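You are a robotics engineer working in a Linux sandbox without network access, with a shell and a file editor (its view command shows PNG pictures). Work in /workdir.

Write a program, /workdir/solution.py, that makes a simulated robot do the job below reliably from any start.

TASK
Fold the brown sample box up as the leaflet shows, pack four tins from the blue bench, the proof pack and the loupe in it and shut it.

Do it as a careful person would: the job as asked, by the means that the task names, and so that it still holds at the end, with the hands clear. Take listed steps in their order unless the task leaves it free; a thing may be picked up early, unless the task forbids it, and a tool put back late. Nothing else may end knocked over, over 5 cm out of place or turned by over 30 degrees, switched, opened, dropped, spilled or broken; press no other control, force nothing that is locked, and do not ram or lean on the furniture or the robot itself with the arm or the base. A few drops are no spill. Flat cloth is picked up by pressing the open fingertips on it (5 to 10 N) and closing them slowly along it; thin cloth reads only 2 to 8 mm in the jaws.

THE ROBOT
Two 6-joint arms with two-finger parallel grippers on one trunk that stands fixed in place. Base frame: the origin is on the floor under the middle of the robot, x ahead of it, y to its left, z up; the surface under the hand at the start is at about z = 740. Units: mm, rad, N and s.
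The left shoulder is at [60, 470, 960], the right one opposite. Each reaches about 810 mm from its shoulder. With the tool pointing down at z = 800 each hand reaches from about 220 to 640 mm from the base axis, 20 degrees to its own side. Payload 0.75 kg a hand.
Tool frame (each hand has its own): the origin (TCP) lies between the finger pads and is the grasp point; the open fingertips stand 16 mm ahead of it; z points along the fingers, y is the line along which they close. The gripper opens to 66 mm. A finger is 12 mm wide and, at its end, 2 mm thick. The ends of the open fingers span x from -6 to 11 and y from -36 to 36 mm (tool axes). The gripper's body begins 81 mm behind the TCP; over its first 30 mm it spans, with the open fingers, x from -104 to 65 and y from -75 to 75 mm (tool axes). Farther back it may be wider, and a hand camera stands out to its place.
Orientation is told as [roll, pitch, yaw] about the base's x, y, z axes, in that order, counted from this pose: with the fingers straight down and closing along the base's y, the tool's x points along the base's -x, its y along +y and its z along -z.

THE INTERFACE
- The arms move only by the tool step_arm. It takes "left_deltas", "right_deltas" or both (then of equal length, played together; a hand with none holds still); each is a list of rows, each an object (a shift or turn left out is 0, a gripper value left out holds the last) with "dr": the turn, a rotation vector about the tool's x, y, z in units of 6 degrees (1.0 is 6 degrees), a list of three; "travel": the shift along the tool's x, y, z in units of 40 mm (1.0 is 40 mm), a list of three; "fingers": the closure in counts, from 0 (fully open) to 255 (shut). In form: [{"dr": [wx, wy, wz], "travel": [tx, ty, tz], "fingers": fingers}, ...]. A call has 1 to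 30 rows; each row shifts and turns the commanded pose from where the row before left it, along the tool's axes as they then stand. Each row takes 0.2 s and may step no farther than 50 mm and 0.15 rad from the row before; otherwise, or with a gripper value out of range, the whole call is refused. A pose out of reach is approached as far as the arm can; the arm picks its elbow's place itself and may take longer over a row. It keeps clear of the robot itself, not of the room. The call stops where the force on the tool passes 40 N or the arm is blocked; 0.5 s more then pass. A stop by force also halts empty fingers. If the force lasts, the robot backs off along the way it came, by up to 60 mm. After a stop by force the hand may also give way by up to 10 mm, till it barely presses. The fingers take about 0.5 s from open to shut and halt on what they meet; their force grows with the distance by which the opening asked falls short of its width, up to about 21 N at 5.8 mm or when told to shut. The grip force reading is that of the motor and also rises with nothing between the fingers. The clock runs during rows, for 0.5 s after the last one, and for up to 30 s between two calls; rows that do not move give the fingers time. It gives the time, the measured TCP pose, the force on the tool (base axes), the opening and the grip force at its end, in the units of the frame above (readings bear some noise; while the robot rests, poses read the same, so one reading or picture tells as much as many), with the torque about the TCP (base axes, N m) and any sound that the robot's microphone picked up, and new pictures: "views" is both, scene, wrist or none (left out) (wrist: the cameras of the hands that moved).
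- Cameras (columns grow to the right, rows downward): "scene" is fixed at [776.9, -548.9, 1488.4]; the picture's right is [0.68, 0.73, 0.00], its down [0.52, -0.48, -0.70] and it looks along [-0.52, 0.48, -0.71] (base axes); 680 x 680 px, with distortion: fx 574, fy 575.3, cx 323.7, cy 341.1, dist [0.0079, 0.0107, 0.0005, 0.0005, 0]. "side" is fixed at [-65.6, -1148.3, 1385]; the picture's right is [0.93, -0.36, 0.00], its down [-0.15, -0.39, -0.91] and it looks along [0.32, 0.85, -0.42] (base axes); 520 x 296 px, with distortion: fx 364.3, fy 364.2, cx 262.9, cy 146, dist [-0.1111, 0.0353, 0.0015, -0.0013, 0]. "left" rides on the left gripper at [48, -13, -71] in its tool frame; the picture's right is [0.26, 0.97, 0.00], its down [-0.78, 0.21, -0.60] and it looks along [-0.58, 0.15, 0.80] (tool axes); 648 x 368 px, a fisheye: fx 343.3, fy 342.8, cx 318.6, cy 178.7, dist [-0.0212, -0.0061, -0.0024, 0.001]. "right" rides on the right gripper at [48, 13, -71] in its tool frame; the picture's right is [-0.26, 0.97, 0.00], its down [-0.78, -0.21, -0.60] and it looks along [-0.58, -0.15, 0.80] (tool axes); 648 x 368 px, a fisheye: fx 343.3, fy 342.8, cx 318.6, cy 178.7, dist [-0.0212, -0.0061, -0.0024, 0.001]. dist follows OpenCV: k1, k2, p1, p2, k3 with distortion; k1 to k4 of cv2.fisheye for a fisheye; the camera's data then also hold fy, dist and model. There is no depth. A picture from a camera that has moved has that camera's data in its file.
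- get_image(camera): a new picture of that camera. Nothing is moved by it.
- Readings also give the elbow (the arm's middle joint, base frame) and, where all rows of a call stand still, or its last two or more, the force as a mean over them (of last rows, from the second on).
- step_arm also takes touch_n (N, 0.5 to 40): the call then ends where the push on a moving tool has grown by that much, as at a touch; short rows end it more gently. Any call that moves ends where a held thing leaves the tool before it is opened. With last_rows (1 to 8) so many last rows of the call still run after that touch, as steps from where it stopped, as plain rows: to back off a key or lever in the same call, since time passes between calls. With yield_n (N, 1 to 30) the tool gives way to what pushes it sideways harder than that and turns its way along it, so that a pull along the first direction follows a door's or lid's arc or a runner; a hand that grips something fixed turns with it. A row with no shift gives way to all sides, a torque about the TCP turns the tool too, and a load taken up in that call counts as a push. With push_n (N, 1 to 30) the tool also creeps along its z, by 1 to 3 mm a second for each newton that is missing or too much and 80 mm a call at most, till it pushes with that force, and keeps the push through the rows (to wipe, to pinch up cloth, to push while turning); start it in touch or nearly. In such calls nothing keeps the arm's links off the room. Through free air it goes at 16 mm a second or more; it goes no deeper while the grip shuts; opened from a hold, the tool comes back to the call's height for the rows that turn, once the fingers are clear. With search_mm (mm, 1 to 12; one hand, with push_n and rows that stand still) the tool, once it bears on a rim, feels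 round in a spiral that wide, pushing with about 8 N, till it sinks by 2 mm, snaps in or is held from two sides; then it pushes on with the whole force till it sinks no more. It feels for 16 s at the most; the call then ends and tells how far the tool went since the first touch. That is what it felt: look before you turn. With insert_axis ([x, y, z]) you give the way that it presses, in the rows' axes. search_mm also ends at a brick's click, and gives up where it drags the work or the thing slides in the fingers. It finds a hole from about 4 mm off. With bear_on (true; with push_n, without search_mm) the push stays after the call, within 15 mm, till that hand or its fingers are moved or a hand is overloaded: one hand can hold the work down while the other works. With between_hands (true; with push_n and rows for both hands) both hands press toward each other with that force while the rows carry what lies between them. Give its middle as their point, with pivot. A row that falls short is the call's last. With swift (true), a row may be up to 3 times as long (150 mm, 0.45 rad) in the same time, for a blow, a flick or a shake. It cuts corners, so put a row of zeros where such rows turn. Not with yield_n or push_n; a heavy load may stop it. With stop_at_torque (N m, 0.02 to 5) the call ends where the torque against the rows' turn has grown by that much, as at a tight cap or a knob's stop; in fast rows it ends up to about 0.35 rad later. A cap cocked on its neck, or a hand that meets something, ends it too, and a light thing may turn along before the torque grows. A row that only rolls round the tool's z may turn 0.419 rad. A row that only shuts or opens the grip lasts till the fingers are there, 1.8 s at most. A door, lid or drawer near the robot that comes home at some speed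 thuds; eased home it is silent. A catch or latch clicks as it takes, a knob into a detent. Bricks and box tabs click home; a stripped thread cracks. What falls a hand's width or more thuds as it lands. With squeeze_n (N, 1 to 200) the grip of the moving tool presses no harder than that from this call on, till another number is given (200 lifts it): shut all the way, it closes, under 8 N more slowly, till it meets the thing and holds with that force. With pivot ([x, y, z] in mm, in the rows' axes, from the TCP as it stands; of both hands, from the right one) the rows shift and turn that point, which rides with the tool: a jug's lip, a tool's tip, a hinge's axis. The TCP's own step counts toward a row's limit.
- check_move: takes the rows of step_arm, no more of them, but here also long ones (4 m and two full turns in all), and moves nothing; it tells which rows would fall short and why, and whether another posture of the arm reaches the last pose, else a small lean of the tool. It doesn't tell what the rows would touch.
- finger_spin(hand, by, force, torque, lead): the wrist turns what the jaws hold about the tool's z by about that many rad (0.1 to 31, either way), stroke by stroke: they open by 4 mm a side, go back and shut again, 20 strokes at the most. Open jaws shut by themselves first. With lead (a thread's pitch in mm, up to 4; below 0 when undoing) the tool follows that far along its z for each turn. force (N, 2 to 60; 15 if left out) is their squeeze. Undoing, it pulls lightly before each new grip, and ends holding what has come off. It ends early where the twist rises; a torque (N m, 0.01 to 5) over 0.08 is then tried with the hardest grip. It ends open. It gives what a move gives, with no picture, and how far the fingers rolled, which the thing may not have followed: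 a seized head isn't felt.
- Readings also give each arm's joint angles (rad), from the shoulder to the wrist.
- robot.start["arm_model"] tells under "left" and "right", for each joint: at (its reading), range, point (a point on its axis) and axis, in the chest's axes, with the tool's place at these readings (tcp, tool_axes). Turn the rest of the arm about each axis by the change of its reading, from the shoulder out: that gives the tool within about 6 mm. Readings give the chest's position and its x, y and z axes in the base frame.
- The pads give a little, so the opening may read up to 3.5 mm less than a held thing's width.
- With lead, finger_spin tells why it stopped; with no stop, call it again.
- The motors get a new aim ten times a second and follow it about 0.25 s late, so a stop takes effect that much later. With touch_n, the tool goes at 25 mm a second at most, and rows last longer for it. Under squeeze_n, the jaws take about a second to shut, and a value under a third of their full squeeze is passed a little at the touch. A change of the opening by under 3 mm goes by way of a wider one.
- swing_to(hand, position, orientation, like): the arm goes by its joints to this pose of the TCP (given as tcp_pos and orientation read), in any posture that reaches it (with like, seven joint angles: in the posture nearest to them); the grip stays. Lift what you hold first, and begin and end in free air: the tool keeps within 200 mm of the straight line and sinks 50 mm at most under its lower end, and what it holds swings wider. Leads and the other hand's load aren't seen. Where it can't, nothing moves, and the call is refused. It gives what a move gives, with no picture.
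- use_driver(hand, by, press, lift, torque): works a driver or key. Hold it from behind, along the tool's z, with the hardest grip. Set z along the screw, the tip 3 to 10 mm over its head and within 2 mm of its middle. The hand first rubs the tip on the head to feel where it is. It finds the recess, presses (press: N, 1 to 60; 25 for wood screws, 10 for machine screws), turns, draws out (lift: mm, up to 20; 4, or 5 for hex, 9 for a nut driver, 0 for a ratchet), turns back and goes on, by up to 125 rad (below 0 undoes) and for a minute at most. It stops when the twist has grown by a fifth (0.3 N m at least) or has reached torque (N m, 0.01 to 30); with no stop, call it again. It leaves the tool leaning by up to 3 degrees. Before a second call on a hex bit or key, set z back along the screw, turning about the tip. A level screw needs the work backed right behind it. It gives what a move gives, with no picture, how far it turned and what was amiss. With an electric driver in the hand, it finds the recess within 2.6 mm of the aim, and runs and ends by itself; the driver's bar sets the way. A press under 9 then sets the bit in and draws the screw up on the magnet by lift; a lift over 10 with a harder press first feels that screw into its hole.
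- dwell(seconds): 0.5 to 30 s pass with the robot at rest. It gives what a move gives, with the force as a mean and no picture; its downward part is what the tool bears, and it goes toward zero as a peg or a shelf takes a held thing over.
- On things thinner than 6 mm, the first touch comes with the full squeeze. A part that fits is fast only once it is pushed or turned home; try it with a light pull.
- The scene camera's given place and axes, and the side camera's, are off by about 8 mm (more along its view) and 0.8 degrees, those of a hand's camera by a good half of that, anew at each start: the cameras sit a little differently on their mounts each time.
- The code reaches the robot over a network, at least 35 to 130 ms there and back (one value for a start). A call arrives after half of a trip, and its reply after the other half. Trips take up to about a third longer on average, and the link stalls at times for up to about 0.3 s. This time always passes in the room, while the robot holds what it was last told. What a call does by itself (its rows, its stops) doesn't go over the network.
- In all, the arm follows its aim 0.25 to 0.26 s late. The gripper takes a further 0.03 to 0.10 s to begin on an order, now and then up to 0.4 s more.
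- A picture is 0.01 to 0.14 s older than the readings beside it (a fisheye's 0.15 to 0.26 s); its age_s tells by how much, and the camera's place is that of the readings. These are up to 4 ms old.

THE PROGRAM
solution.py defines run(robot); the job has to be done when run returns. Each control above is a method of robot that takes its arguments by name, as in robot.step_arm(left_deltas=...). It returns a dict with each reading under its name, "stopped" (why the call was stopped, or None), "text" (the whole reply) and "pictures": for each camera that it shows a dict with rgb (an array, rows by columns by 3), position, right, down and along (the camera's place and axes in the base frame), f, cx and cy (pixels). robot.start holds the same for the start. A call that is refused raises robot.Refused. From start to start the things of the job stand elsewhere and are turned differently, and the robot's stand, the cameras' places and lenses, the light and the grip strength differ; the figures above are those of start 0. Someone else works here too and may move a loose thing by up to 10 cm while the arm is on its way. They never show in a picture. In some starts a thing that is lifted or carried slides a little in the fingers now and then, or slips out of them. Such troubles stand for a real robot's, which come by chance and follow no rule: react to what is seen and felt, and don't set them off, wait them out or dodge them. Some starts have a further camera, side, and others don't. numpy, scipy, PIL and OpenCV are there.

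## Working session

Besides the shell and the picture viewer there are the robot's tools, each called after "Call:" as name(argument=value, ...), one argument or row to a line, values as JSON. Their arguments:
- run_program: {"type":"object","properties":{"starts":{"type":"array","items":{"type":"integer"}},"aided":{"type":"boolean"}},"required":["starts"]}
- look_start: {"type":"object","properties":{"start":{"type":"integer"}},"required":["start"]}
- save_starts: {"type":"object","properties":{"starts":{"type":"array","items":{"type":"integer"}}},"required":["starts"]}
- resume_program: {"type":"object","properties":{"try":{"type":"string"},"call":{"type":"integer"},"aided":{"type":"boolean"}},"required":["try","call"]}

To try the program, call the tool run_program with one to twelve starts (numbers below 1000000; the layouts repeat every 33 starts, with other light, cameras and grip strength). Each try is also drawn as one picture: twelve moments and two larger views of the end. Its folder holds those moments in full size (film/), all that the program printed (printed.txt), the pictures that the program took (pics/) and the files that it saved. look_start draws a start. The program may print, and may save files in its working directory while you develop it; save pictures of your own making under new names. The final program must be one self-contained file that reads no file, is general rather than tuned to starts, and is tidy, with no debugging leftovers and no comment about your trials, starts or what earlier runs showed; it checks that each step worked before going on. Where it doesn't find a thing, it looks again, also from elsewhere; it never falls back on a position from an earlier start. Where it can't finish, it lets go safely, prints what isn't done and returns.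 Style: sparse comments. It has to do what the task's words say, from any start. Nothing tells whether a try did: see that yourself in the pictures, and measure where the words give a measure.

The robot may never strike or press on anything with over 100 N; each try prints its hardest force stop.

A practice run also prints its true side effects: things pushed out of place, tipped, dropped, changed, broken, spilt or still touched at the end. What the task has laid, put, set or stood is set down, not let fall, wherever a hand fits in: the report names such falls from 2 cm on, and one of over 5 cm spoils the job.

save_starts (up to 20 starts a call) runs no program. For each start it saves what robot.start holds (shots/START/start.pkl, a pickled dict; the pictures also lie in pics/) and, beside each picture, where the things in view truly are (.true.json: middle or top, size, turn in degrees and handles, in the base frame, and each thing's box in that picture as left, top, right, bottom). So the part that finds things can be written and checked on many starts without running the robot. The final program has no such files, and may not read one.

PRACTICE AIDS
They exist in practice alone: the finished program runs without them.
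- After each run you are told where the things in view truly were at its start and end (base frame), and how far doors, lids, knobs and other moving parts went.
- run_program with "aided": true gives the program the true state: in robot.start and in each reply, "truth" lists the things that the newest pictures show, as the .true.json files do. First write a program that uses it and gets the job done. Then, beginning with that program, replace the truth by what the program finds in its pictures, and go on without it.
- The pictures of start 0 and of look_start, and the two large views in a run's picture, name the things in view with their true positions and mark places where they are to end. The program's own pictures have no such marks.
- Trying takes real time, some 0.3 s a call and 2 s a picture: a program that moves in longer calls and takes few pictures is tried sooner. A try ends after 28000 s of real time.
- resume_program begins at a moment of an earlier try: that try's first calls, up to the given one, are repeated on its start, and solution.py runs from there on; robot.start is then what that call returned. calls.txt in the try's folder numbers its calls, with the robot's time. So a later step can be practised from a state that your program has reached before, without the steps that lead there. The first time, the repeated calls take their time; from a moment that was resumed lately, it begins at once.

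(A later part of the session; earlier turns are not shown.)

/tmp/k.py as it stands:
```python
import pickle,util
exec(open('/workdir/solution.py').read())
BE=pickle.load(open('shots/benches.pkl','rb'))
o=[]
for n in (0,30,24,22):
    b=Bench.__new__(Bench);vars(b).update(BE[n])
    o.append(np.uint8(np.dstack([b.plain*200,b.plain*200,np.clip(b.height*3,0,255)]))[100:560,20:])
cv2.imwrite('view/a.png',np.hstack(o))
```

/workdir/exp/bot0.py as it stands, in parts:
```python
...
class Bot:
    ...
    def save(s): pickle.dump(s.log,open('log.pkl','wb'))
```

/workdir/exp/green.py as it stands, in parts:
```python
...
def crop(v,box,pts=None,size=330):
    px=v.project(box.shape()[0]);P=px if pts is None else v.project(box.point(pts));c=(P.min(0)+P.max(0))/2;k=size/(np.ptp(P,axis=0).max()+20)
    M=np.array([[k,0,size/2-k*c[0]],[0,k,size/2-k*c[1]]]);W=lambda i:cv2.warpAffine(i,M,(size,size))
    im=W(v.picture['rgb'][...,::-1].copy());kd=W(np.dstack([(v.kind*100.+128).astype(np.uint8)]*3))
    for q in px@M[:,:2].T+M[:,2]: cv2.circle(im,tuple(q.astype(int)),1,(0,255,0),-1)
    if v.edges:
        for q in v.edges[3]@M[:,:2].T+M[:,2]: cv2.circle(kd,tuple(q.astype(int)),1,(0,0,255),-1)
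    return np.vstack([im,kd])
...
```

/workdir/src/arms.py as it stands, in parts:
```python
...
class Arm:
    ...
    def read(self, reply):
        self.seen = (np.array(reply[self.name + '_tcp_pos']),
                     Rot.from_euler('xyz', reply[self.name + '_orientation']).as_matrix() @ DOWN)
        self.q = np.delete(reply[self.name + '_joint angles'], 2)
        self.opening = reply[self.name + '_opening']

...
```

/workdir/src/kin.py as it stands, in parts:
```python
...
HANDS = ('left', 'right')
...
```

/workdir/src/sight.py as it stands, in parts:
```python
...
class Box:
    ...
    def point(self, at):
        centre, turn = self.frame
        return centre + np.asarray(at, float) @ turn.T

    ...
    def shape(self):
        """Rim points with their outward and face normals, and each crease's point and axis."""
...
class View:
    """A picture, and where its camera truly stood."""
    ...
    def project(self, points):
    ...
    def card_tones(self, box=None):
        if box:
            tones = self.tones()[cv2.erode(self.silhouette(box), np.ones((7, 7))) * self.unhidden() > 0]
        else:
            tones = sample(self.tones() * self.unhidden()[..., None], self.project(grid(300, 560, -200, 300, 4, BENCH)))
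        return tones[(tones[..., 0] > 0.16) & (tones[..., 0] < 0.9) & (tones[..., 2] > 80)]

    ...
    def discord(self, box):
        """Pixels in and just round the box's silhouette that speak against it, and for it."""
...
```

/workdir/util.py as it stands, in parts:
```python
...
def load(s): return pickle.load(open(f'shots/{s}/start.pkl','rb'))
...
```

```bash
cd /workdir && cat > exp/rec.py <<'EOF'
# offline: views of each locate of a dev run
import pickle,zlib,io,sys,glob,json
from PIL import Image
exec(''.join(open(f'src/{f}.py').read() for f in('kin','arms','sight','things','bench','job')))
class U(pickle.Unpickler):
    def persistent_load(s,n): return globals()[n]
def und(b): return U(io.BytesIO(zlib.decompress(b))).load()
def recs(d):
    S=pickle.load(open(d+'/states.pkl','rb'));st=und(S[max(S)][1])[2];files={}
    for f in sorted(glob.glob(d+'/pics/*.json')):
        if 'true' not in f: n,c=f.split('/')[-1][:-5].split('_');files.setdefault(int(n),{})[c]=(f[:-4]+'png',json.load(open(f))['position'])
    last=-1
    for call,a,k,box,pics,reply in pickle.load(open(d+'/rec.pkl','rb')):
        hs=[h for h in (a[0] if a else HANDS) if h in pics]
        n=[n for n in sorted(files) if n>last and n>=call and 'scene' in files[n] and all(h in files[n] and np.allclose(files[n][h][1],pics[h]['position'],atol=.06) for h in hs)]
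        if not n: continue
        last=n[0]
        for arm in st['arms'].values(): arm.read(reply)
        yield call,a,und(box),[View(st['cameras'][c],dict(pics[c],rgb=np.array(Image.open(files[last][c][0]).convert('RGB'))),st['arms'].get(c)) for c in hs+['scene']],reply
def show(v,box):
    im=np.array([[0,0,200],[90,90,90],[0,200,0]],np.uint8)[v.kind+1]//2+v.rgb//2
    for p in v.project(box.shape()[0]).round().astype(int): cv2.circle(im,tuple(map(int,p)),0,(255,0,0))
    u,w=v.project(box.point([0,40,0])).astype(int);return np.array(Image.fromarray(im).crop((u-170,w-140,u+170,w+140)))
EOF
cat exp/rec.py - > /tmp/k.py <<'EOF'
rows=[]
for call,a,box,V,r in recs('runs/086_start3321'):
    if call>=155:
        rows.append(np.hstack([show(v,box) for v in (V+V)[:3]]))
        print(call,[(v.camera.card.round(2),np.median(v.card_tones(box),0).round(2),v.discord(box)) for v in V])
Image.fromarray(np.vstack(rows)).save('view/c.png')
EOF
python3 /tmp/k.py; sed -n '/^def blank_in/,$p' src/sight.py
```

```text
155 [(array([4.30e-01, 6.00e-02, 2.33e+02], dtype=float32), array([3.90e-01, 7.00e-02, 2.53e+02], dtype=float32), array([ 114, 5548])), (array([4.40e-01, 6.00e-02, 2.39e+02], dtype=float32), array([3.90e-01, 7.00e-02, 2.54e+02], dtype=float32), array([  44, 5768])), (array([4.90e-01, 5.00e-02, 1.87e+02], dtype=float32), array([4.90e-01, 5.00e-02, 1.85e+02], dtype=float32), array([ 642, 4925]))]
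173 [(array([4.40e-01, 6.00e-02, 2.39e+02], dtype=float32), array([4.0e-01, 6.0e-02, 2.5e+02], dtype=float32), array([ 263, 4626])), (array([4.90e-01, 5.00e-02, 1.87e+02], dtype=float32), array([4.70e-01, 5.00e-02, 1.58e+02], dtype=float32), array([ 464, 4183]))]
def blank_in(view, about):
    box = Box(about.place.value)
    return search(box, [view], np.arange(-12, 13, 2), 70), box


def has_moved(before, after, about):
    share, box = blank_in(after, about)
    match(box, [after], (20, 12, 6, 4))
    last = box.place.value.copy()
    before.slack = after.slack
    before.place()
    match(box, [before], (20, 12, 6, 4))
    shifted = (np.abs(box.place.value - last) > [5, 5, 0.03]).any()
    return share > 0.3 and (shifted or misfit(box, [before]) > misfit(box, [after]) + 0.15)


def balance(own, box=None):
    tones = np.concatenate([view.card_tones(box) for view in own])
    require(len(tones), 'the flat blank is not in sight')
    own[0].camera.card = np.median(tones[tones[:, 2] <= max(245, np.percentile(tones[:, 2], 5))], 0)
    for view in own:
        view.colours()


def calibrate(views):
    """Fit the flat blank, the cameras' mounts and the arms' joint errors to all views together."""
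    box, done = Box([420, -40, 0]), []
    cameras = {view.camera: [other for other in views if other.camera is view.camera] for view in views}
    for own in cameras.values():
        balance(own)
    search(box, views, np.arange(-90, 91, 6), cell=10.0)
    for own in cameras.values():
        balance(own, box)
        own.sort(key=lambda view: -np.sum(sample(view.unhidden(), view.project(box.shape()[0][None]))))
        fits = {view: blank_in(view, box) for view in own[:5]}
        own[:5] = sorted(fits, key=lambda view: -fits[view][0])
        align(own[0], fits[own[0]][1].place.value, box)
    for rank in itertools.zip_longest(*cameras.values()):
        for view in filter(None, rank):
            view.place()
            match(box, [view], (30, 20, 12, 6, 4) if len(done) < 14 else (16, 8, 4), done)
            done.append(view)
    for camera, own in cameras.items():
        balance(own, box)
        if camera.joints:
            own[0].find_fingers(own)
    match(box, views, (6, 4, 3), [])
    return box
```

View /workdir/view/c.png

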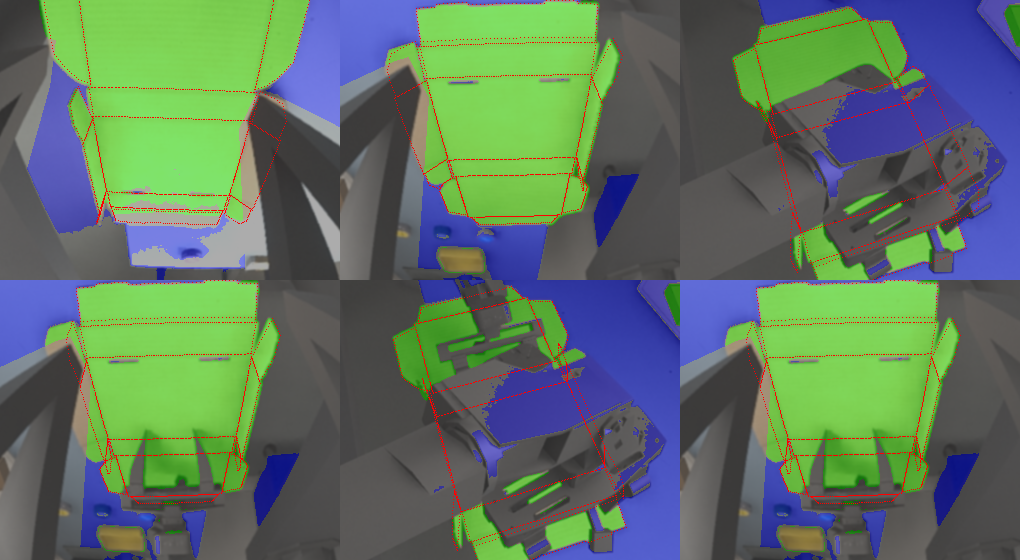

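```bash
cd /workdir && wc -l src/*.py && cat src/job.py
```

```text
  216 src/arms.py
  130 src/bench.py
   82 src/dev.py
  955 src/job.py
  113 src/kin.py
  401 src/sight.py
   82 src/things.py
 1979 total


# Camera stations: x, distance to the hand's own side, height, then heading, tilt and lean in degrees.
LOOKOUT = (360, 290, 235, -105, 10, 0)
PEEK = (290, 30, 190, 0, -15, 0)
OVER_BLANK = [(330, 200, 290, 0, -20, 0), (330, 60, 190, -10, -5, 10), (290, 70, 100, 10, 0, 0),
              (380, 40, 140, -20, -10, 25), (380, 110, 110, -45, -10, 0), (400, 100, 150, -90, -10, 0),
              (440, 140, 110, -130, 0, 0), (400, 220, 120, -90, 15, 0), (400, 260, 130, -60, -15, -15)]
OVER_THINGS = [(420, 330, 260, 0, -12, 0), (300, 380, 280, 0, -25, 0)]
ELSEWHERE = [(330, 200, 290, 0, -20, 0), (430, 220, 270, -10, -5, 0), (400, 470, 260, -25, -10, 0),
             (330, 380, 250, -90, -25, 0)]
WHOLE_BENCH = (190, 780, -580, 620)

WORK_X, WORK_Y = 368.0, (-10.0, 4.0)
WALL_TOP = np.array([0, -EAR, 48.2])
SLOTS = np.array([(u, v) for u in (-56, 0, 56) for v in (-25, 29)])
SIDES = {-1: 'near', 1: 'far'}
OTHER = {'left': 'right', 'right': 'left'}
BENT = (24, 20, 44)
TRIES = 5


def station(hand, spot):
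    x, y, z, heading, tilt, lean = spot
    s = -SIGN[hand]
    return np.array([x, s * y, BENCH + z]), pointing(rot(Z * np.radians(s * heading)) @ X, tilt, Y * s, lean)


def raised(degrees, flat=Y, up=Z):
    return flat * np.cos(np.radians(degrees)) + up * np.sin(np.radians(degrees))


def backed(pose, distance):
    return pose[0] - pose[1][:, 2] * distance, pose[1]


def lifted(pose, distance):
    return pose[0] + Z * distance, pose[1]


def on_ear(hand, s, tilt, degrees, place, height=0.0, lean=0.0):
    """The jaws across the ear next to that hand, on a side that is so many degrees up."""
    point = [s * SIDE, -98 * SIGN[hand], CARD / 2 + height] + 22.3 * raised(degrees - 3.6, s * X)
    return Box(place).pose(point, pointing(Y * SIGN[hand], tilt, s * X, lean - degrees), TIP + X * 6 * np.sign(tilt))


def on_lid(back, lid, along, u=0.0):
    return np.array([u, END, CARD / 2]) + WALL * raised(back) + along * raised(back + lid)


class Worker:
    """What is known of the bench, and the moves that all steps share. Points are given in the box's frame."""

    def __init__(self, robot):
        self.rig = Rig(robot)
        self.arms = self.rig.arms
        self.cameras, self.box, self.bench, self.fixtures, self.work = {}, None, None, None, None
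        self.things, self.packed, self.holds, self.turns = [], [], {}, list(HANDS)
        self.doubted = np.zeros(2)

    def at(self, point, R, tip=TIP):
        return self.box.pose(point, R, tip)

    def guide(self, hand, R, tip=TIP):
        def go(*points, push=None, **options):
            if push is not None:
                self.arms[hand].want = self.box.frame[1] @ (np.zeros(3) + push)
            self.rig.move(hand, *[self.at(point, R, tip) for point in points], **options)
        return go

    def jaw_pose(self, u, v, z, lean, opening, side=1):
        return self.at([u, v, z], pointing(X, 0, Y, lean), TIP + Y * side * opening / 2)

    def jaws(self, hand, keys, u=0.0, side=1, step=5.0, hold=0):
        """Lead the fingertip on one side through keys of (v, z, lean, opening)."""
        path, openings = [self.arms[hand].goal], [self.arms[hand].asked]
        for key in keys:
            leg = line(path[-1], self.jaw_pose(u, *key, side), step, 0.08)
            path += leg
            openings += list(np.linspace(openings[-1], key[3], len(leg) + 1)[1:])
        self.rig.follow({hand: path[1:]}, openings[1:], hold)

    def clamp(self, hand, thinnest, thickest, what):
        self.rig.move(hand, opening=0, hold=3)
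        if self.arms[hand].opening > thickest:
            self.rig.move(hand, hold=2)
        require(thinnest <= self.arms[hand].opening <= thickest, f'{what} is not in the jaws')

    def pin(self, hand, point, force=17, opening=OPEN, tilt=48, lean=0):
        if self.holds.get(hand) == (*point, opening):
            return
        self.let_go(hand)
        point, R, tip = np.array(point), pointing(Y * SIGN[hand], tilt, X, lean), TIP + X * 5.5
        self.rig.fly({hand: self.at([*point[:2], 80], R, tip)}, opening=opening)
        go = self.guide(hand, R, tip)
        go(point + Z * 8, step=12)
        self.rig.settle(hand)
        go(point, step=4)
        self.rig.press(**{hand: -Z * force})
        self.holds[hand] = (*point, opening)

    def grab(self, hand, point, R, thickness=CARD):
        """Clamp a standing wall from above."""
        if self.holds.get(hand) == (*point, 0):
            return
        self.let_go(hand)
        self.rig.fly({hand: self.at([*point[:2], 80], R)}, opening=38)
        self.rig.move(hand, self.at(point, R), step=12)
        self.rig.settle(hand)
        self.clamp(hand, thickness / 3, thickness + 4, 'the wall')
        self.holds[hand] = (*point, 0)

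    def grab_front(self):
        self.grab('right', (0, -EAR, 15), pointing(X), 3 * CARD)

    def grab_side(self, hand, tilt=12):
        s = 1 if self.box.place.value[0] < 345 and self.box['far side'] >= 76 else -1
        self.grab(hand, (s * (SIDE + 1.5), -35 * SIGN[hand], 28 if self.packed else 20), pointing(Y * SIGN[hand], tilt))

    def tip_box(self, hand, hinge, axis, degrees):
        """Turn the box that this hand holds about an axis on the bench."""
        (p, R), centre = self.arms[hand].goal, self.box.point(hinge)
        turns = [rot(self.box.frame[1] @ axis * angle) for angle in np.radians(np.linspace(0, degrees, 6)[1:])]
        self.rig.move(hand, *[(centre + turn @ (p - centre), turn @ R) for turn in turns], step=10, hold=2)

    def stand_by(self, hand):
        self.let_go(hand)
        self.rig.fly({hand: station(hand, LOOKOUT)})

    def let_go(self, *hands):
        for hand in set(hands) & set(self.holds):
            self.rig.press(**{hand: 0})
            if self.holds.pop(hand)[-1] == 0:
                self.rig.move(hand, opening=38, hold=2)
            pose = self.arms[hand].goal
            self.rig.move(hand, lifted(pose, BENCH + 100 - pose[0][2]))

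    def retreat(self):
        """Draw both hands out of whatever they are in, the way the fingers point; one that pins the box goes last."""
        pins, self.holds = [hand for hand, hold in self.holds.items() if hold[-1]], {}
        for hand in set(HANDS) - set(pins):
            self.arms[hand].rest()
        for hand in sorted(HANDS, key=pins.count):
            arm = self.arms[hand]
            arm.rest()
            self.rig.move(hand, opening=min(OPEN, arm.opening + 14), hold=2, squeeze_n=200)
            self.rig.press(**{hand: 0})
            if arm.goal[0][2] < BENCH + 200:
                home = unit((shoulder(hand) - arm.goal[0]) * [1, 1, 0])
                p, R = backed(arm.goal, 60)
                up = max(0, BENCH + 200 - p[2])
                self.rig.move(hand, (p + home * 5, R), (p + home * (5 + up / 5) + Z * up, R), step=15)
            self.rig.fly({hand: station(hand, LOOKOUT)}, opening=OPEN)
        self.rig.anchor()

    def view(self, name):
        return View(self.cameras[name], self.rig.reply['pictures'][name], self.arms.get(name))

    def look(self, hands, spot, scene=True):
        self.let_go(*hands)
        self.rig.fly({hand: station(hand, spot) for hand in hands}, opening=OPEN, hold=2,
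                     views='both' if scene else 'wrist')
        return [self.view(name) for name in [*hands] + ['scene'] * scene]

    def locate(self, hands=HANDS, creases=None, spot=LOOKOUT):
        """Find the box anew, with the angles of the creases named as (likely, lowest, highest)."""
        box, views, before = self.box, self.look(hands, spot), self.box.place.value.copy()
        fits = []
        for anywhere in (False, True):
            box.lay(before)
            for name, angles in (creases or {}).items():
                box.expect(name, angles[0], 6)
            if anywhere:
                search(box, views, np.arange(-45, 46, 3))
                search(box, views, np.arange(-6, 7, 3))
            match(box, views, (20, 12))
            seek(box, views, creases or {})
            match(box, views, (12, 6, 3))
            fits.append((misfit(box, views) + 0.02 * anywhere, box.place, copy.deepcopy(box.folds)))
            if fits[0][0] < 0.04:
                break
        error, box.place, box.folds = min(fits, key=lambda fit: fit[0])
        if error > 0.3:
            box.lay(before)
            require(spot != ELSEWHERE[0], 'the box is not in sight')
            return self.locate(HANDS, creases, ELSEWHERE[0])
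        for thing in self.packed:
            thing.xy += (box.place.value - before)[:2]
        return views

    def survey(self):
        """Find the flat blank, learn from it how cameras and arms are off, and map the bench."""
        self.cameras = {'scene': Camera()}
        for hand, arm in self.arms.items():
            self.cameras[hand], arm.joints.value = Camera(arm.joints), np.zeros(6)
            arm.rest()
        views = self.look(HANDS, OVER_THINGS[1])
        first = views[-1]
        for hand in HANDS:
            for spot in OVER_BLANK + OVER_THINGS[:1]:
                views += self.look([hand], spot, scene=False)
        views += self.look(HANDS, LOOKOUT)
        earlier, self.box = self.box, calibrate(views)
        for arm in self.arms.values():
            arm.rest()
        confirmed = earlier and self.lies_at(earlier.place.value, 0.4)
        require(confirmed or not has_moved(first, views[-1], self.box), 'the blank was moved meanwhile')
        require(misfit(self.box, views) < (0.2 if confirmed else 0.06), 'the flat blank is not in sight')
        self.bench = Bench(*overlay(views, MAP))
        if not self.find_loose(views):
            self.scan()
        self.bench.find_fixtures(self.box, self.things)
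        self.fixtures = Room(self.bench, None, [])
        middle = self.box.point([0, 70, 0])[1] - 70
        self.work = np.array([WORK_X, np.clip(middle, *WORK_Y), 0.0])

    def missing(self, things):
        have = [thing.kind for thing in things]
        return [kind for kind, count in WANTED.items() for _ in range(count - have.count(kind))]

    def inside(self, points):
        centre, turn = self.box.frame
        return (np.abs((points[..., :2] - centre[:2]) @ turn[:2, :2]) < [SIDE - 8, END - 8]).all(-1)

    def take_stock(self, loose, packed):
        """Of all that seems to lie on the bench and in the box, keep the likeliest, as many as there are."""
        kept = []
        for thing in sorted(loose + packed, key=lambda thing: -thing.score):
            if thing.kind in self.missing(kept):
                kept.append(thing)
        self.things, self.packed = ([thing for thing in kept if thing in group] for group in (loose, packed))
        return not self.missing([thing for thing in kept if thing.score > 0.6])

    def find_loose(self, views):
        loose = [thing for thing in find_things(views, WHOLE_BENCH)
                 if self.bench.inland[cells(thing.xy)] > 0 and not self.inside(thing.xy)]
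        for thing in loose:
            thing.score -= 0.25 * (self.bench.height[cells(thing.xy)] > 0)
        return self.take_stock(loose, self.packed)

    def scan(self):
        views = []
        for spots in (OVER_THINGS + ELSEWHERE[:1], ELSEWHERE[1:]):
            for spot in spots:
                views += self.look(HANDS, spot, scene=spot == spots[1])
            if self.find_loose(views):
                break


class Carrier(Worker):
    def room(self, without):
        return Room(self.bench, self.box, [thing for thing in self.things + self.packed if thing is not without])

    def hand_for(self, thing):
        return 'left' if thing.xy[1] > 0 else 'right'

    def grips(self, thing, room):
        """Tool axes that could take the thing up, the best first."""
        hand, options = self.hand_for(thing), []
        radial = np.arctan2(*(thing.xy - shoulder(hand)[:2])[::-1])
        headings = radial + np.radians(np.arange(-100, 101, 10))
        for heading in (thing.yaw, thing.yaw + np.pi) if thing.kind == 'proof pack' else headings:
            for tilt in (0, 12, 24, 34, -12, -24):
                R = pointing(rot(Z * heading) @ X, tilt)
                if all(reachable(hand, holding(thing.xy, lift, R)) for lift in (0, 60)):
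                    gap = room.around(np.r_[thing.xy, BENCH] + bulk(R, OPEN))
                    options.append((min(gap, 16) - 0.12 * abs(tilt) - abs(wrap(heading - radial / 2)), R))
        require(options, f'the {thing.kind} is out of reach')
        return [R for _, R in sorted(options, key=lambda option: -option[0])]

    def aloft(self, hand, pose):
        p, R = backed(pose, 170)
        home = unit((shoulder(hand) - p) * [1, 1, 0])
        return next(((p + home * d, R) for d in range(0, 90, 15) if reachable(hand, (p + home * d, R))), (p, R))

    def pick(self, thing, R):
        hand = self.hand_for(thing)
        self.rig.fly({hand: self.aloft(hand, holding(thing.xy, 0, R))}, opening=OPEN)
        self.rig.move(hand, backed(holding(thing.xy, 0, R), 65), hold=2, views='wrist')
        (x, y), view = thing.xy, self.view(hand)
        found = [other for other in find_things([view], (x - 70, x + 70, y - 70, y + 70))
                 if other.kind == thing.kind and np.linalg.norm(other.xy - thing.xy) < 12]
        if found:
            R = rot(Z * wrap(2 * (found[0].yaw - thing.yaw)) / 2) @ R
            thing.xy, thing.yaw = found[0].xy, found[0].yaw
        else:
            # Glare can hide it from close up: go on only if another scan has shown it in the same place.
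            doubted, self.doubted = self.doubted, thing.xy
            require(np.linalg.norm(doubted - thing.xy) < 6, f'the {thing.kind} is gone from its place')
        pose = holding(thing.xy, 0, R)
        self.rig.move(hand, backed(pose, 26))
        self.rig.settle(hand)
        self.rig.move(hand, pose, step=9)
        require(self.arms[hand].pose[0][2] < pose[0][2] + 7, f'a finger came down on the {thing.kind}')
        self.clamp(hand, WIDTH[thing.kind] - 5, WIDTH[thing.kind] + 2, f'the {thing.kind}')
        return R

    def bring(self, thing, R, route, end):
        """Carry the thing along a route and set it down at a pose, or back where it was if that fails."""
        hand = self.hand_for(thing)
        arm, width = self.arms[hand], WIDTH[thing.kind]

        def set_down(pose):
            self.rig.move(hand, lifted(pose, 12), step=12, carrying=True)
            self.rig.settle(hand)
            self.rig.move(hand, pose, step=5, hold=1, carrying=True)
            require(arm.opening > width - 8, f'the {thing.kind} slipped out')
            require(arm.pose[0][2] < pose[0][2] + 13, f'the {thing.kind} came down on something')
            self.rig.move(hand, opening=width + 7, hold=3)
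            self.rig.move(hand, lifted(pose, 24), lifted(pose, 55), step=12)
            self.rig.move(hand, self.aloft(hand, pose))

        poses = [holding(xy, lift, R) for xy, lift in [(thing.xy, route[0][1])] + route[1:]]
< truncated lines 323-663 >
...8, -45, 32)], side=-1,
                  hold=2)
        self.arms['right'].want = 2 * Y - 3 * Z
        self.jaws('right', [(-86, 35, -15, 32)], side=-1, step=3)
        return [(-55, 26, -4, 32)]

    def roll_inner_wall(self):
        """Bring the inner wall down with one finger and pinch it against the front wall."""
        arm, first, fold = self.arms['right'], self.box['front'], self.box['top'] + self.box['inner']
        self.pin('left', (0, 68, CARD), opening=40)
        self.rig.clicks = 0
        keys = self.turn_inner_wall(first, fold) if fold < 70 else self.prop_front_wall(first)
        for push in (5, 7, 10):
            arm.want = -push * Z
            self.jaws('right', keys + [(-55, 9, 0, 27)], step=3, hold=2)
            arm.want, self.arms['left'].want, keys = -2 * Z, -10 * Z, []
            self.jaws('right', [(-72, 9, 0, 11)], step=2.5)
            self.rig.move('right', opening=0, hold=3)
            if not 11 <= arm.opening < 28:
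                break
        require(2 * CARD < arm.opening < 11, 'it does not close on the ears')
        self.rig.move('right', opening=16, hold=2)
        self.rig.press(right=0)
        for name in ('front', 'top', 'inner', 'near side', 'far side', 'near front ear', 'far front ear'):
            self.box.expect(name, 90, 2)

    def seat_tabs(self, u):
        """Press on the top of the double wall."""
        arm, top, go = self.arms['right'], WALL_TOP + [u, 1, 1], self.guide('right', pointing(Y))
        self.rig.fly({'right': self.at(top + Z * 25, pointing(Y))}, opening=0)
        go(top + Z * 7, step=8)
        self.rig.settle('right')
        go(top, step=4)
        for force in (6, 12, 20):
            go(push=-force * Z, hold=4)
            require(arm.pose[0][2] > arm.goal[0][2] - 6, 'the wall does not stand')
        self.rig.press(right=0)
        go(top + Z * 45)

    def drag_tabs(self):
        """Pinched and drawn down, the inner wall takes its tabs into the slots."""
        go = self.guide('right', pointing(X))
        for height, squeeze in ((20, 14), (16, 11), (22, 11), (14, 9)):
            if self.rig.clicks < 2:
                go([0, -EAR, height + 7], [0, -EAR, height], step=8, hold=1)
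                go(opening=0, hold=4)
                if self.arms['right'].opening < 11:
                    go(hold=2, squeeze_n=squeeze)
                    go(push=-24 * Z, hold=13)
                    self.rig.press(right=0)
                go(opening=15, hold=2, squeeze_n=200)
        go(opening=38, hold=2)
        go([0, -EAR, 85], step=15)
        require(self.rig.clicks, 'its tabs do not click into their slots')

    def lock_front(self):
        self.haul()
        self.let_go('right')
        if self.box['front'] <= 80 or self.box['top'] + self.box['inner'] < 150:
            self.roll_inner_wall()
        else:
            self.rig.fly({'right': self.at([0, -EAR, 80], pointing(X))}, opening=50)
        self.drag_tabs()
        for u in (0, -50, 50):
            if u == 0 or self.rig.clicks < 2:
                self.seat_tabs(u)
        self.locate(['right'], {'front': (90, 0, 96)})
        require(self.box['front'] > 80, 'it springs open again')

    def raise_back(self):
        """Tip the box towards its front, which lifts the lid's edge off the bench, and get a finger under it."""
        if self.box['back'] > 30:
            return
        self.haul()
        self.let_go('left')
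        self.rig.fly({'left': self.jaw_pose(0, 335, 110, 45, OPEN)}, opening=OPEN)
        self.grab_front()
        self.rig.press(right=-3 * Z)

        def swing(*keys, radius=205, step=12):
            self.jaws('left', [(*on_lid(angle, 0, radius - WALL)[1:], lean, min(OPEN, 36 + lean))
                               for angle, lean in keys], step=step)

        self.jaws('left', [(335, 30, 45, OPEN)], step=20)
        self.tip_box('right', -83 * Y, X, 15)
        self.jaws('left', [(295, 20, 45, OPEN)], step=8)
        self.tip_box('right', -83 * Y, X, -15)
        self.rig.press(right=-15 * Z)
        swing((15, 45), (30, 45), (45, 40), (60, 30), (80, 15), (100, 5))
        self.rig.wait(8)
        swing((75, 15), (55, 35), (42, 35), step=25)
        swing((44, 35), radius=270, step=25)
        self.box.expect('lid', 0, 3)
        self.box.expect('flap', 0, 5)
        self.locate(['left'], {'back': (43, 0, 96)})
        require(self.box['back'] > 30, 'it does not stand')

    def crease(self, name, pose, top, enough, away):
        """Take a panel of the raised lid in the left jaws, bend it well past square and let it spring back."""
        first, rest = max(self.box[name], 0), 0.57 * top
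        self.rig.fly({'left': backed(pose(first), away)}, opening=OPEN)
        self.rig.move('left', pose(first), step=15)
        self.clamp('left', 1, 5, 'it')
        self.rig.move('left', *map(pose, np.linspace(first, top, 10)[1:]), hold=1)
        self.rig.wait(6)
        held = self.arms['left'].opening >= 1
        self.rig.move('left', *map(pose, np.linspace(top, rest, 5)[1:]))
        self.rig.move('left', opening=35, hold=2)
        self.rig.move('left', backed(pose(rest), away))
        self.locate(['left'], {'back': (self.box['back'], 0, 96),
                               name: (rest, rest - 16, rest + 8) if held else (0, 0, 96)})
        require(self.box[name] > enough, 'it does not stay in')

    def fold_wing(self, s):
        name, back, lid = SIDES[s] + ' wing', self.box['back'], self.box['lid']

        def pose(degrees):
            wing = partial(raised, flat=s * X, up=raised(back + lid + 90))
            fingers = -raised(np.interp(degrees, [50, 135], [0, 28]), raised(back + lid), wing(degrees))
            return self.at(on_lid(back, lid, 104, s * WING) + 21 * wing(degrees), axes_of(fingers, -wing(degrees + 90)))

        if self.box[name] <= 55:
            self.grab_front()
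            self.rig.press(right=-15 * Z)
            self.crease(name, pose, 138, 55, 110)

    def fold_flap(self):
        start = self.box['back'] + 0.77 * self.box['lid']

        def pose(degrees):
            back = np.interp(degrees, [0, 130], [start, 15])
            point = on_lid(back, 0, LID) + 8 * raised(back + degrees)
            return self.at(point, pointing(X, 0, Y, 90 - back - degrees))

        if self.box['flap'] <= 58:
            self.pin('right', WALL_TOP + X * 10, 12)
            self.crease('flap', pose, 130, 58, 70)
        self.locate(['right'])
        self.haul()

    def corner(self, slope, lean, u, along, swing, dip, finger, lift=0.0, opening=OPEN):
        """One fingertip on the lid; the other lies 'swing' degrees round from its front and 'dip' degrees under it."""
        normal = raised(slope - 90)
        other = raised(-dip, raised(swing, raised(slope), X), normal)
        R = axes_of(other * (raised(lean) @ other) - raised(lean), -other * finger)
        point = on_lid(90, slope - 90, along, u) + (CARD / 2 + lift + 6 * abs(R[:, 0] @ normal)) * normal
        return self.at(point, R, TIP + Y * finger * opening / 2)

    def far_wing(self, slope, inset, along=95, swing=90, dip=20, lift=0):
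        return self.corner(slope, np.interp(slope, [131, 153], [41, 50]), 31.5 - inset, along, swing, dip, 1, lift)

    def near_wing(self, slope, inset, lift=2):
        return self.corner(slope, np.interp(slope, [131, 152], [85, 100]), inset - 31.5, 105, -90, 20, -1, lift)

    def tuck_wings(self, slope):
        """Swing the lid over, and lower it with both wings pressed in; the left hand stays on it."""
        def behind(slope, along=125):
            back = min(slope, 90)
            return *(on_lid(back, slope - back, along) - CARD / 2 * raised(slope + 90))[1:], 45, OPEN

        rig, left, right, far_wing, near_wing = self.rig, *self.arms.values(), self.far_wing, self.near_wing
        if slope < 95:
            self.haul()
            self.pin('right', WALL_TOP + X * 10, 12)
            rig.fly({'left': self.jaw_pose(-10, 300, 200, 20, OPEN)})
            self.jaws('left', [behind(max(slope - 5, 5), 190)], u=-10, step=25)
            self.jaws('left', [behind(max(slope - 5, 5)), behind(slope + 15)], u=-10, step=14)
            self.jaws('left', [behind(angle) for angle in np.linspace(slope + 30, 131, 6)], u=38, step=12)
            rig.move('left', far_wing(131, -7, 125, 0, -8), far_wing(131, -7, 120, 45, -8),
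                     far_wing(131, -12, 110, 90, -8), far_wing(131, -12))
            self.holds.pop('right')
            rig.press(right=0)
            rig.move('right', self.at([0, -120, 75], pointing(Y, 40)), self.at([-70, -120, 190], pointing(Y, 10)))
        else:
            rig.fly({'left': far_wing(131, -12, lift=70), 'right': self.at([-70, -120, 190], pointing(Y, 10))})
            rig.move('left', far_wing(131, -12), step=10)
        rig.move('right', near_wing(131, -12, 50))
        rig.move('right', near_wing(131, -12), step=10)
        left.want, right.want = -3 * X, 3 * X
        rig.together((far_wing(131, 4), near_wing(131, 4)), hold=1)
        rig.together(*[(far_wing(angle, 4), near_wing(angle, 4)) for angle in (138, 146, 153)])
        require(left.pose[0][2] < left.goal[0][2] + 9, 'a wing is caught on a side wall')
        left.want, right.want = np.zeros(3), np.zeros(3)
        rig.together((far_wing(153, -10), near_wing(153, -10)))
        rig.move('right', near_wing(153, -10, 60))

    def shut(self):
        def flap(slope, inset, lift=0, dip=22, opening=54):
            return self.corner(slope, slope - 80, -30, 104.5 - inset, 0, dip, -1, lift, opening)

        rig, left, right = self.rig, *self.arms.values()
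        self.locate(HANDS, {'back': (self.box['back'], 0, 96), 'lid': (self.box['lid'], 0, 96)})
        wings_out = self.box['back'] + self.box['lid'] < 137
        if wings_out:
            self.tuck_wings(self.box['back'] + 0.75 * self.box['lid'])
            off_lid = self.far_wing(153, -10, lift=25)
            self.locate(['right'], {'back': (90, 80, 96), 'lid': (62, 48, 72)})
        rig.fly({'right': flap(151, -22, 60)}, opening=54)
        rig.move('right', flap(151, -22, 20), step=10)
        rig.settle('right')
        rig.move('right', flap(155, -22), step=6)
        go = self.guide('left', pointing(Y, -40), TIP + X * 6)
        if wings_out:
            rig.move('left', off_lid, step=8)
            rig.move('left', backed(off_lid, 40))
            go([40, 90, 110], [0, 115, 70])
        else:
            rig.fly({'left': self.at([0, 120, 90], pointing(Y, -40))})
        go([-30, 100, 27], step=12)
        rig.settle('left')
        go([-30, 84, 27], step=4)

        left.want, right.want = -1.5 * Y, 1.5 * Y
        rig.move('right', flap(158, -18), flap(159, 5), step=5, hold=1)
        right.want = 1.5 * Y - 3 * Z
        rig.move('right', flap(166, 5), flap(171, 5), flap(173, 5, 0, 19), step=4, hold=1)
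        require(right.pose[0][2] < right.goal[0][2] + 7, 'the flap is caught on the front wall')
        right.want = -3 * Z
        rig.move('right', flap(175, 3, 0, 10, OPEN), flap(178, 3, 0, 0, OPEN), step=4, opening=OPEN)
        left.want = np.zeros(3)
        rig.move('right', flap(180, 3, 0, -10, OPEN), step=5)
        require(right.pose[0][2] < right.goal[0][2] + 10, 'the lid does not go down')
        rig.press(right=-8 * Z)
        rig.wait(10)
        rig.press(right=0)
        rig.together((self.at([0, 130, 80], pointing(Y, -40)), lifted(right.goal, 90)), step=20)
        rig.wait(3)
        for name in ('far wing', 'near wing', 'flap', 'far back ear', 'near back ear'):
            self.box.expect(name, 90, 1)
        self.locate(HANDS, {'lid': (90, 0, 96), 'back': (86, 72, 96)})
        require(self.box['back'] + self.box['lid'] > 175, 'the lid springs up again')

    def overhang(self):
        return self.bench.edge - min(self.box.point([-SIDE - CARD, v, 0])[0] for v in (-END, END))

    def push_in(self):
        if self.overhang() > 0:
            way, go = X * (self.overhang() + 22), self.guide('right', pointing(X))
            touch = np.array([-SIDE - 12, 0, 32])
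            self.rig.fly({'right': self.at(touch + [-14, 0, 60], pointing(X))}, opening=OPEN)
            go(touch - X * 14, step=12)
            go(touch + way, step=4, hold=1)
            go(touch + way - X * 14, touch + way + [-14, 0, 60], step=12)
            self.box.lay(self.box.place.value + way)
            self.locate()
            require(self.overhang() <= 0, 'it still juts out')

    def steps(self):
        yield 'find the blank and the things', self.survey, ()
        yield 'make room round the blank', self.make_room, None
        for s, side in SIDES.items():
            yield f'raise the {side} side', partial(self.raise_side, s), [side + ' side']
        for (sv, end), (su, side) in itertools.product(((1, 'back'), (-1, 'front')), SIDES.items()):
            yield f'fold the {side} {end} ear in', partial(self.fold_ear, su, sv), [f'{side} {end} ear']
        yield 'raise the front wall', self.raise_front, ['front', 'top']
        yield 'roll the inner wall over', self.lock_front, ['front', 'top', 'inner']
        yield 'raise the back wall', self.raise_back, ['back']
        for s in (1, -1):
            yield f'fold the {SIDES[s]} wing in', partial(self.fold_wing, s), ['back', SIDES[s] + ' wing']
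        yield 'fold the flap in', self.fold_flap, ['back', 'flap']
        total = sum(WANTED.values())
        for count in range(1, total + 1):
            yield f'pack thing {count} of {total}', partial(self.pack, count), None
        yield 'shut the lid', self.shut, ['back', 'lid']
        yield 'push the box in from the edge of the bench', self.push_in, ()

    def look_again(self, creases):
        """After a mishap: the box with the creases that were being worked, or else the loose things."""
        self.retreat()
        if self.bench:
            self.locate(HANDS, {name: (self.box[name], 0, 96) for name in creases or ()})
        if creases is None:
            if self.box['front'] > 80:
                self.turns.reverse()
                self.packed = self.look_inside(self.turns[0])
            self.scan()

    def insist(self, what, step, creases):
        for attempt in range(TRIES):
            try:
                if attempt:
                    self.look_again(creases)
                step()
                return True
            except (Trouble, ValueError, IndexError, cv2.error) as trouble:
                print(f'Attempt {attempt + 1} to {what} failed: {trouble}')
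        return False


def run(robot):
    folder = Folder(robot)
    steps = list(folder.steps())
    while steps and folder.insist(*steps[0]):
        steps.pop(0)
    if steps:
        try:
            folder.retreat()
        except Trouble as trouble:
            print(f'Could not draw the hands back: {trouble}')
        print('Not done: ' + '; '.join(step[0] for step in steps))
    else:
        print('The box is folded, packed and shut.')
```

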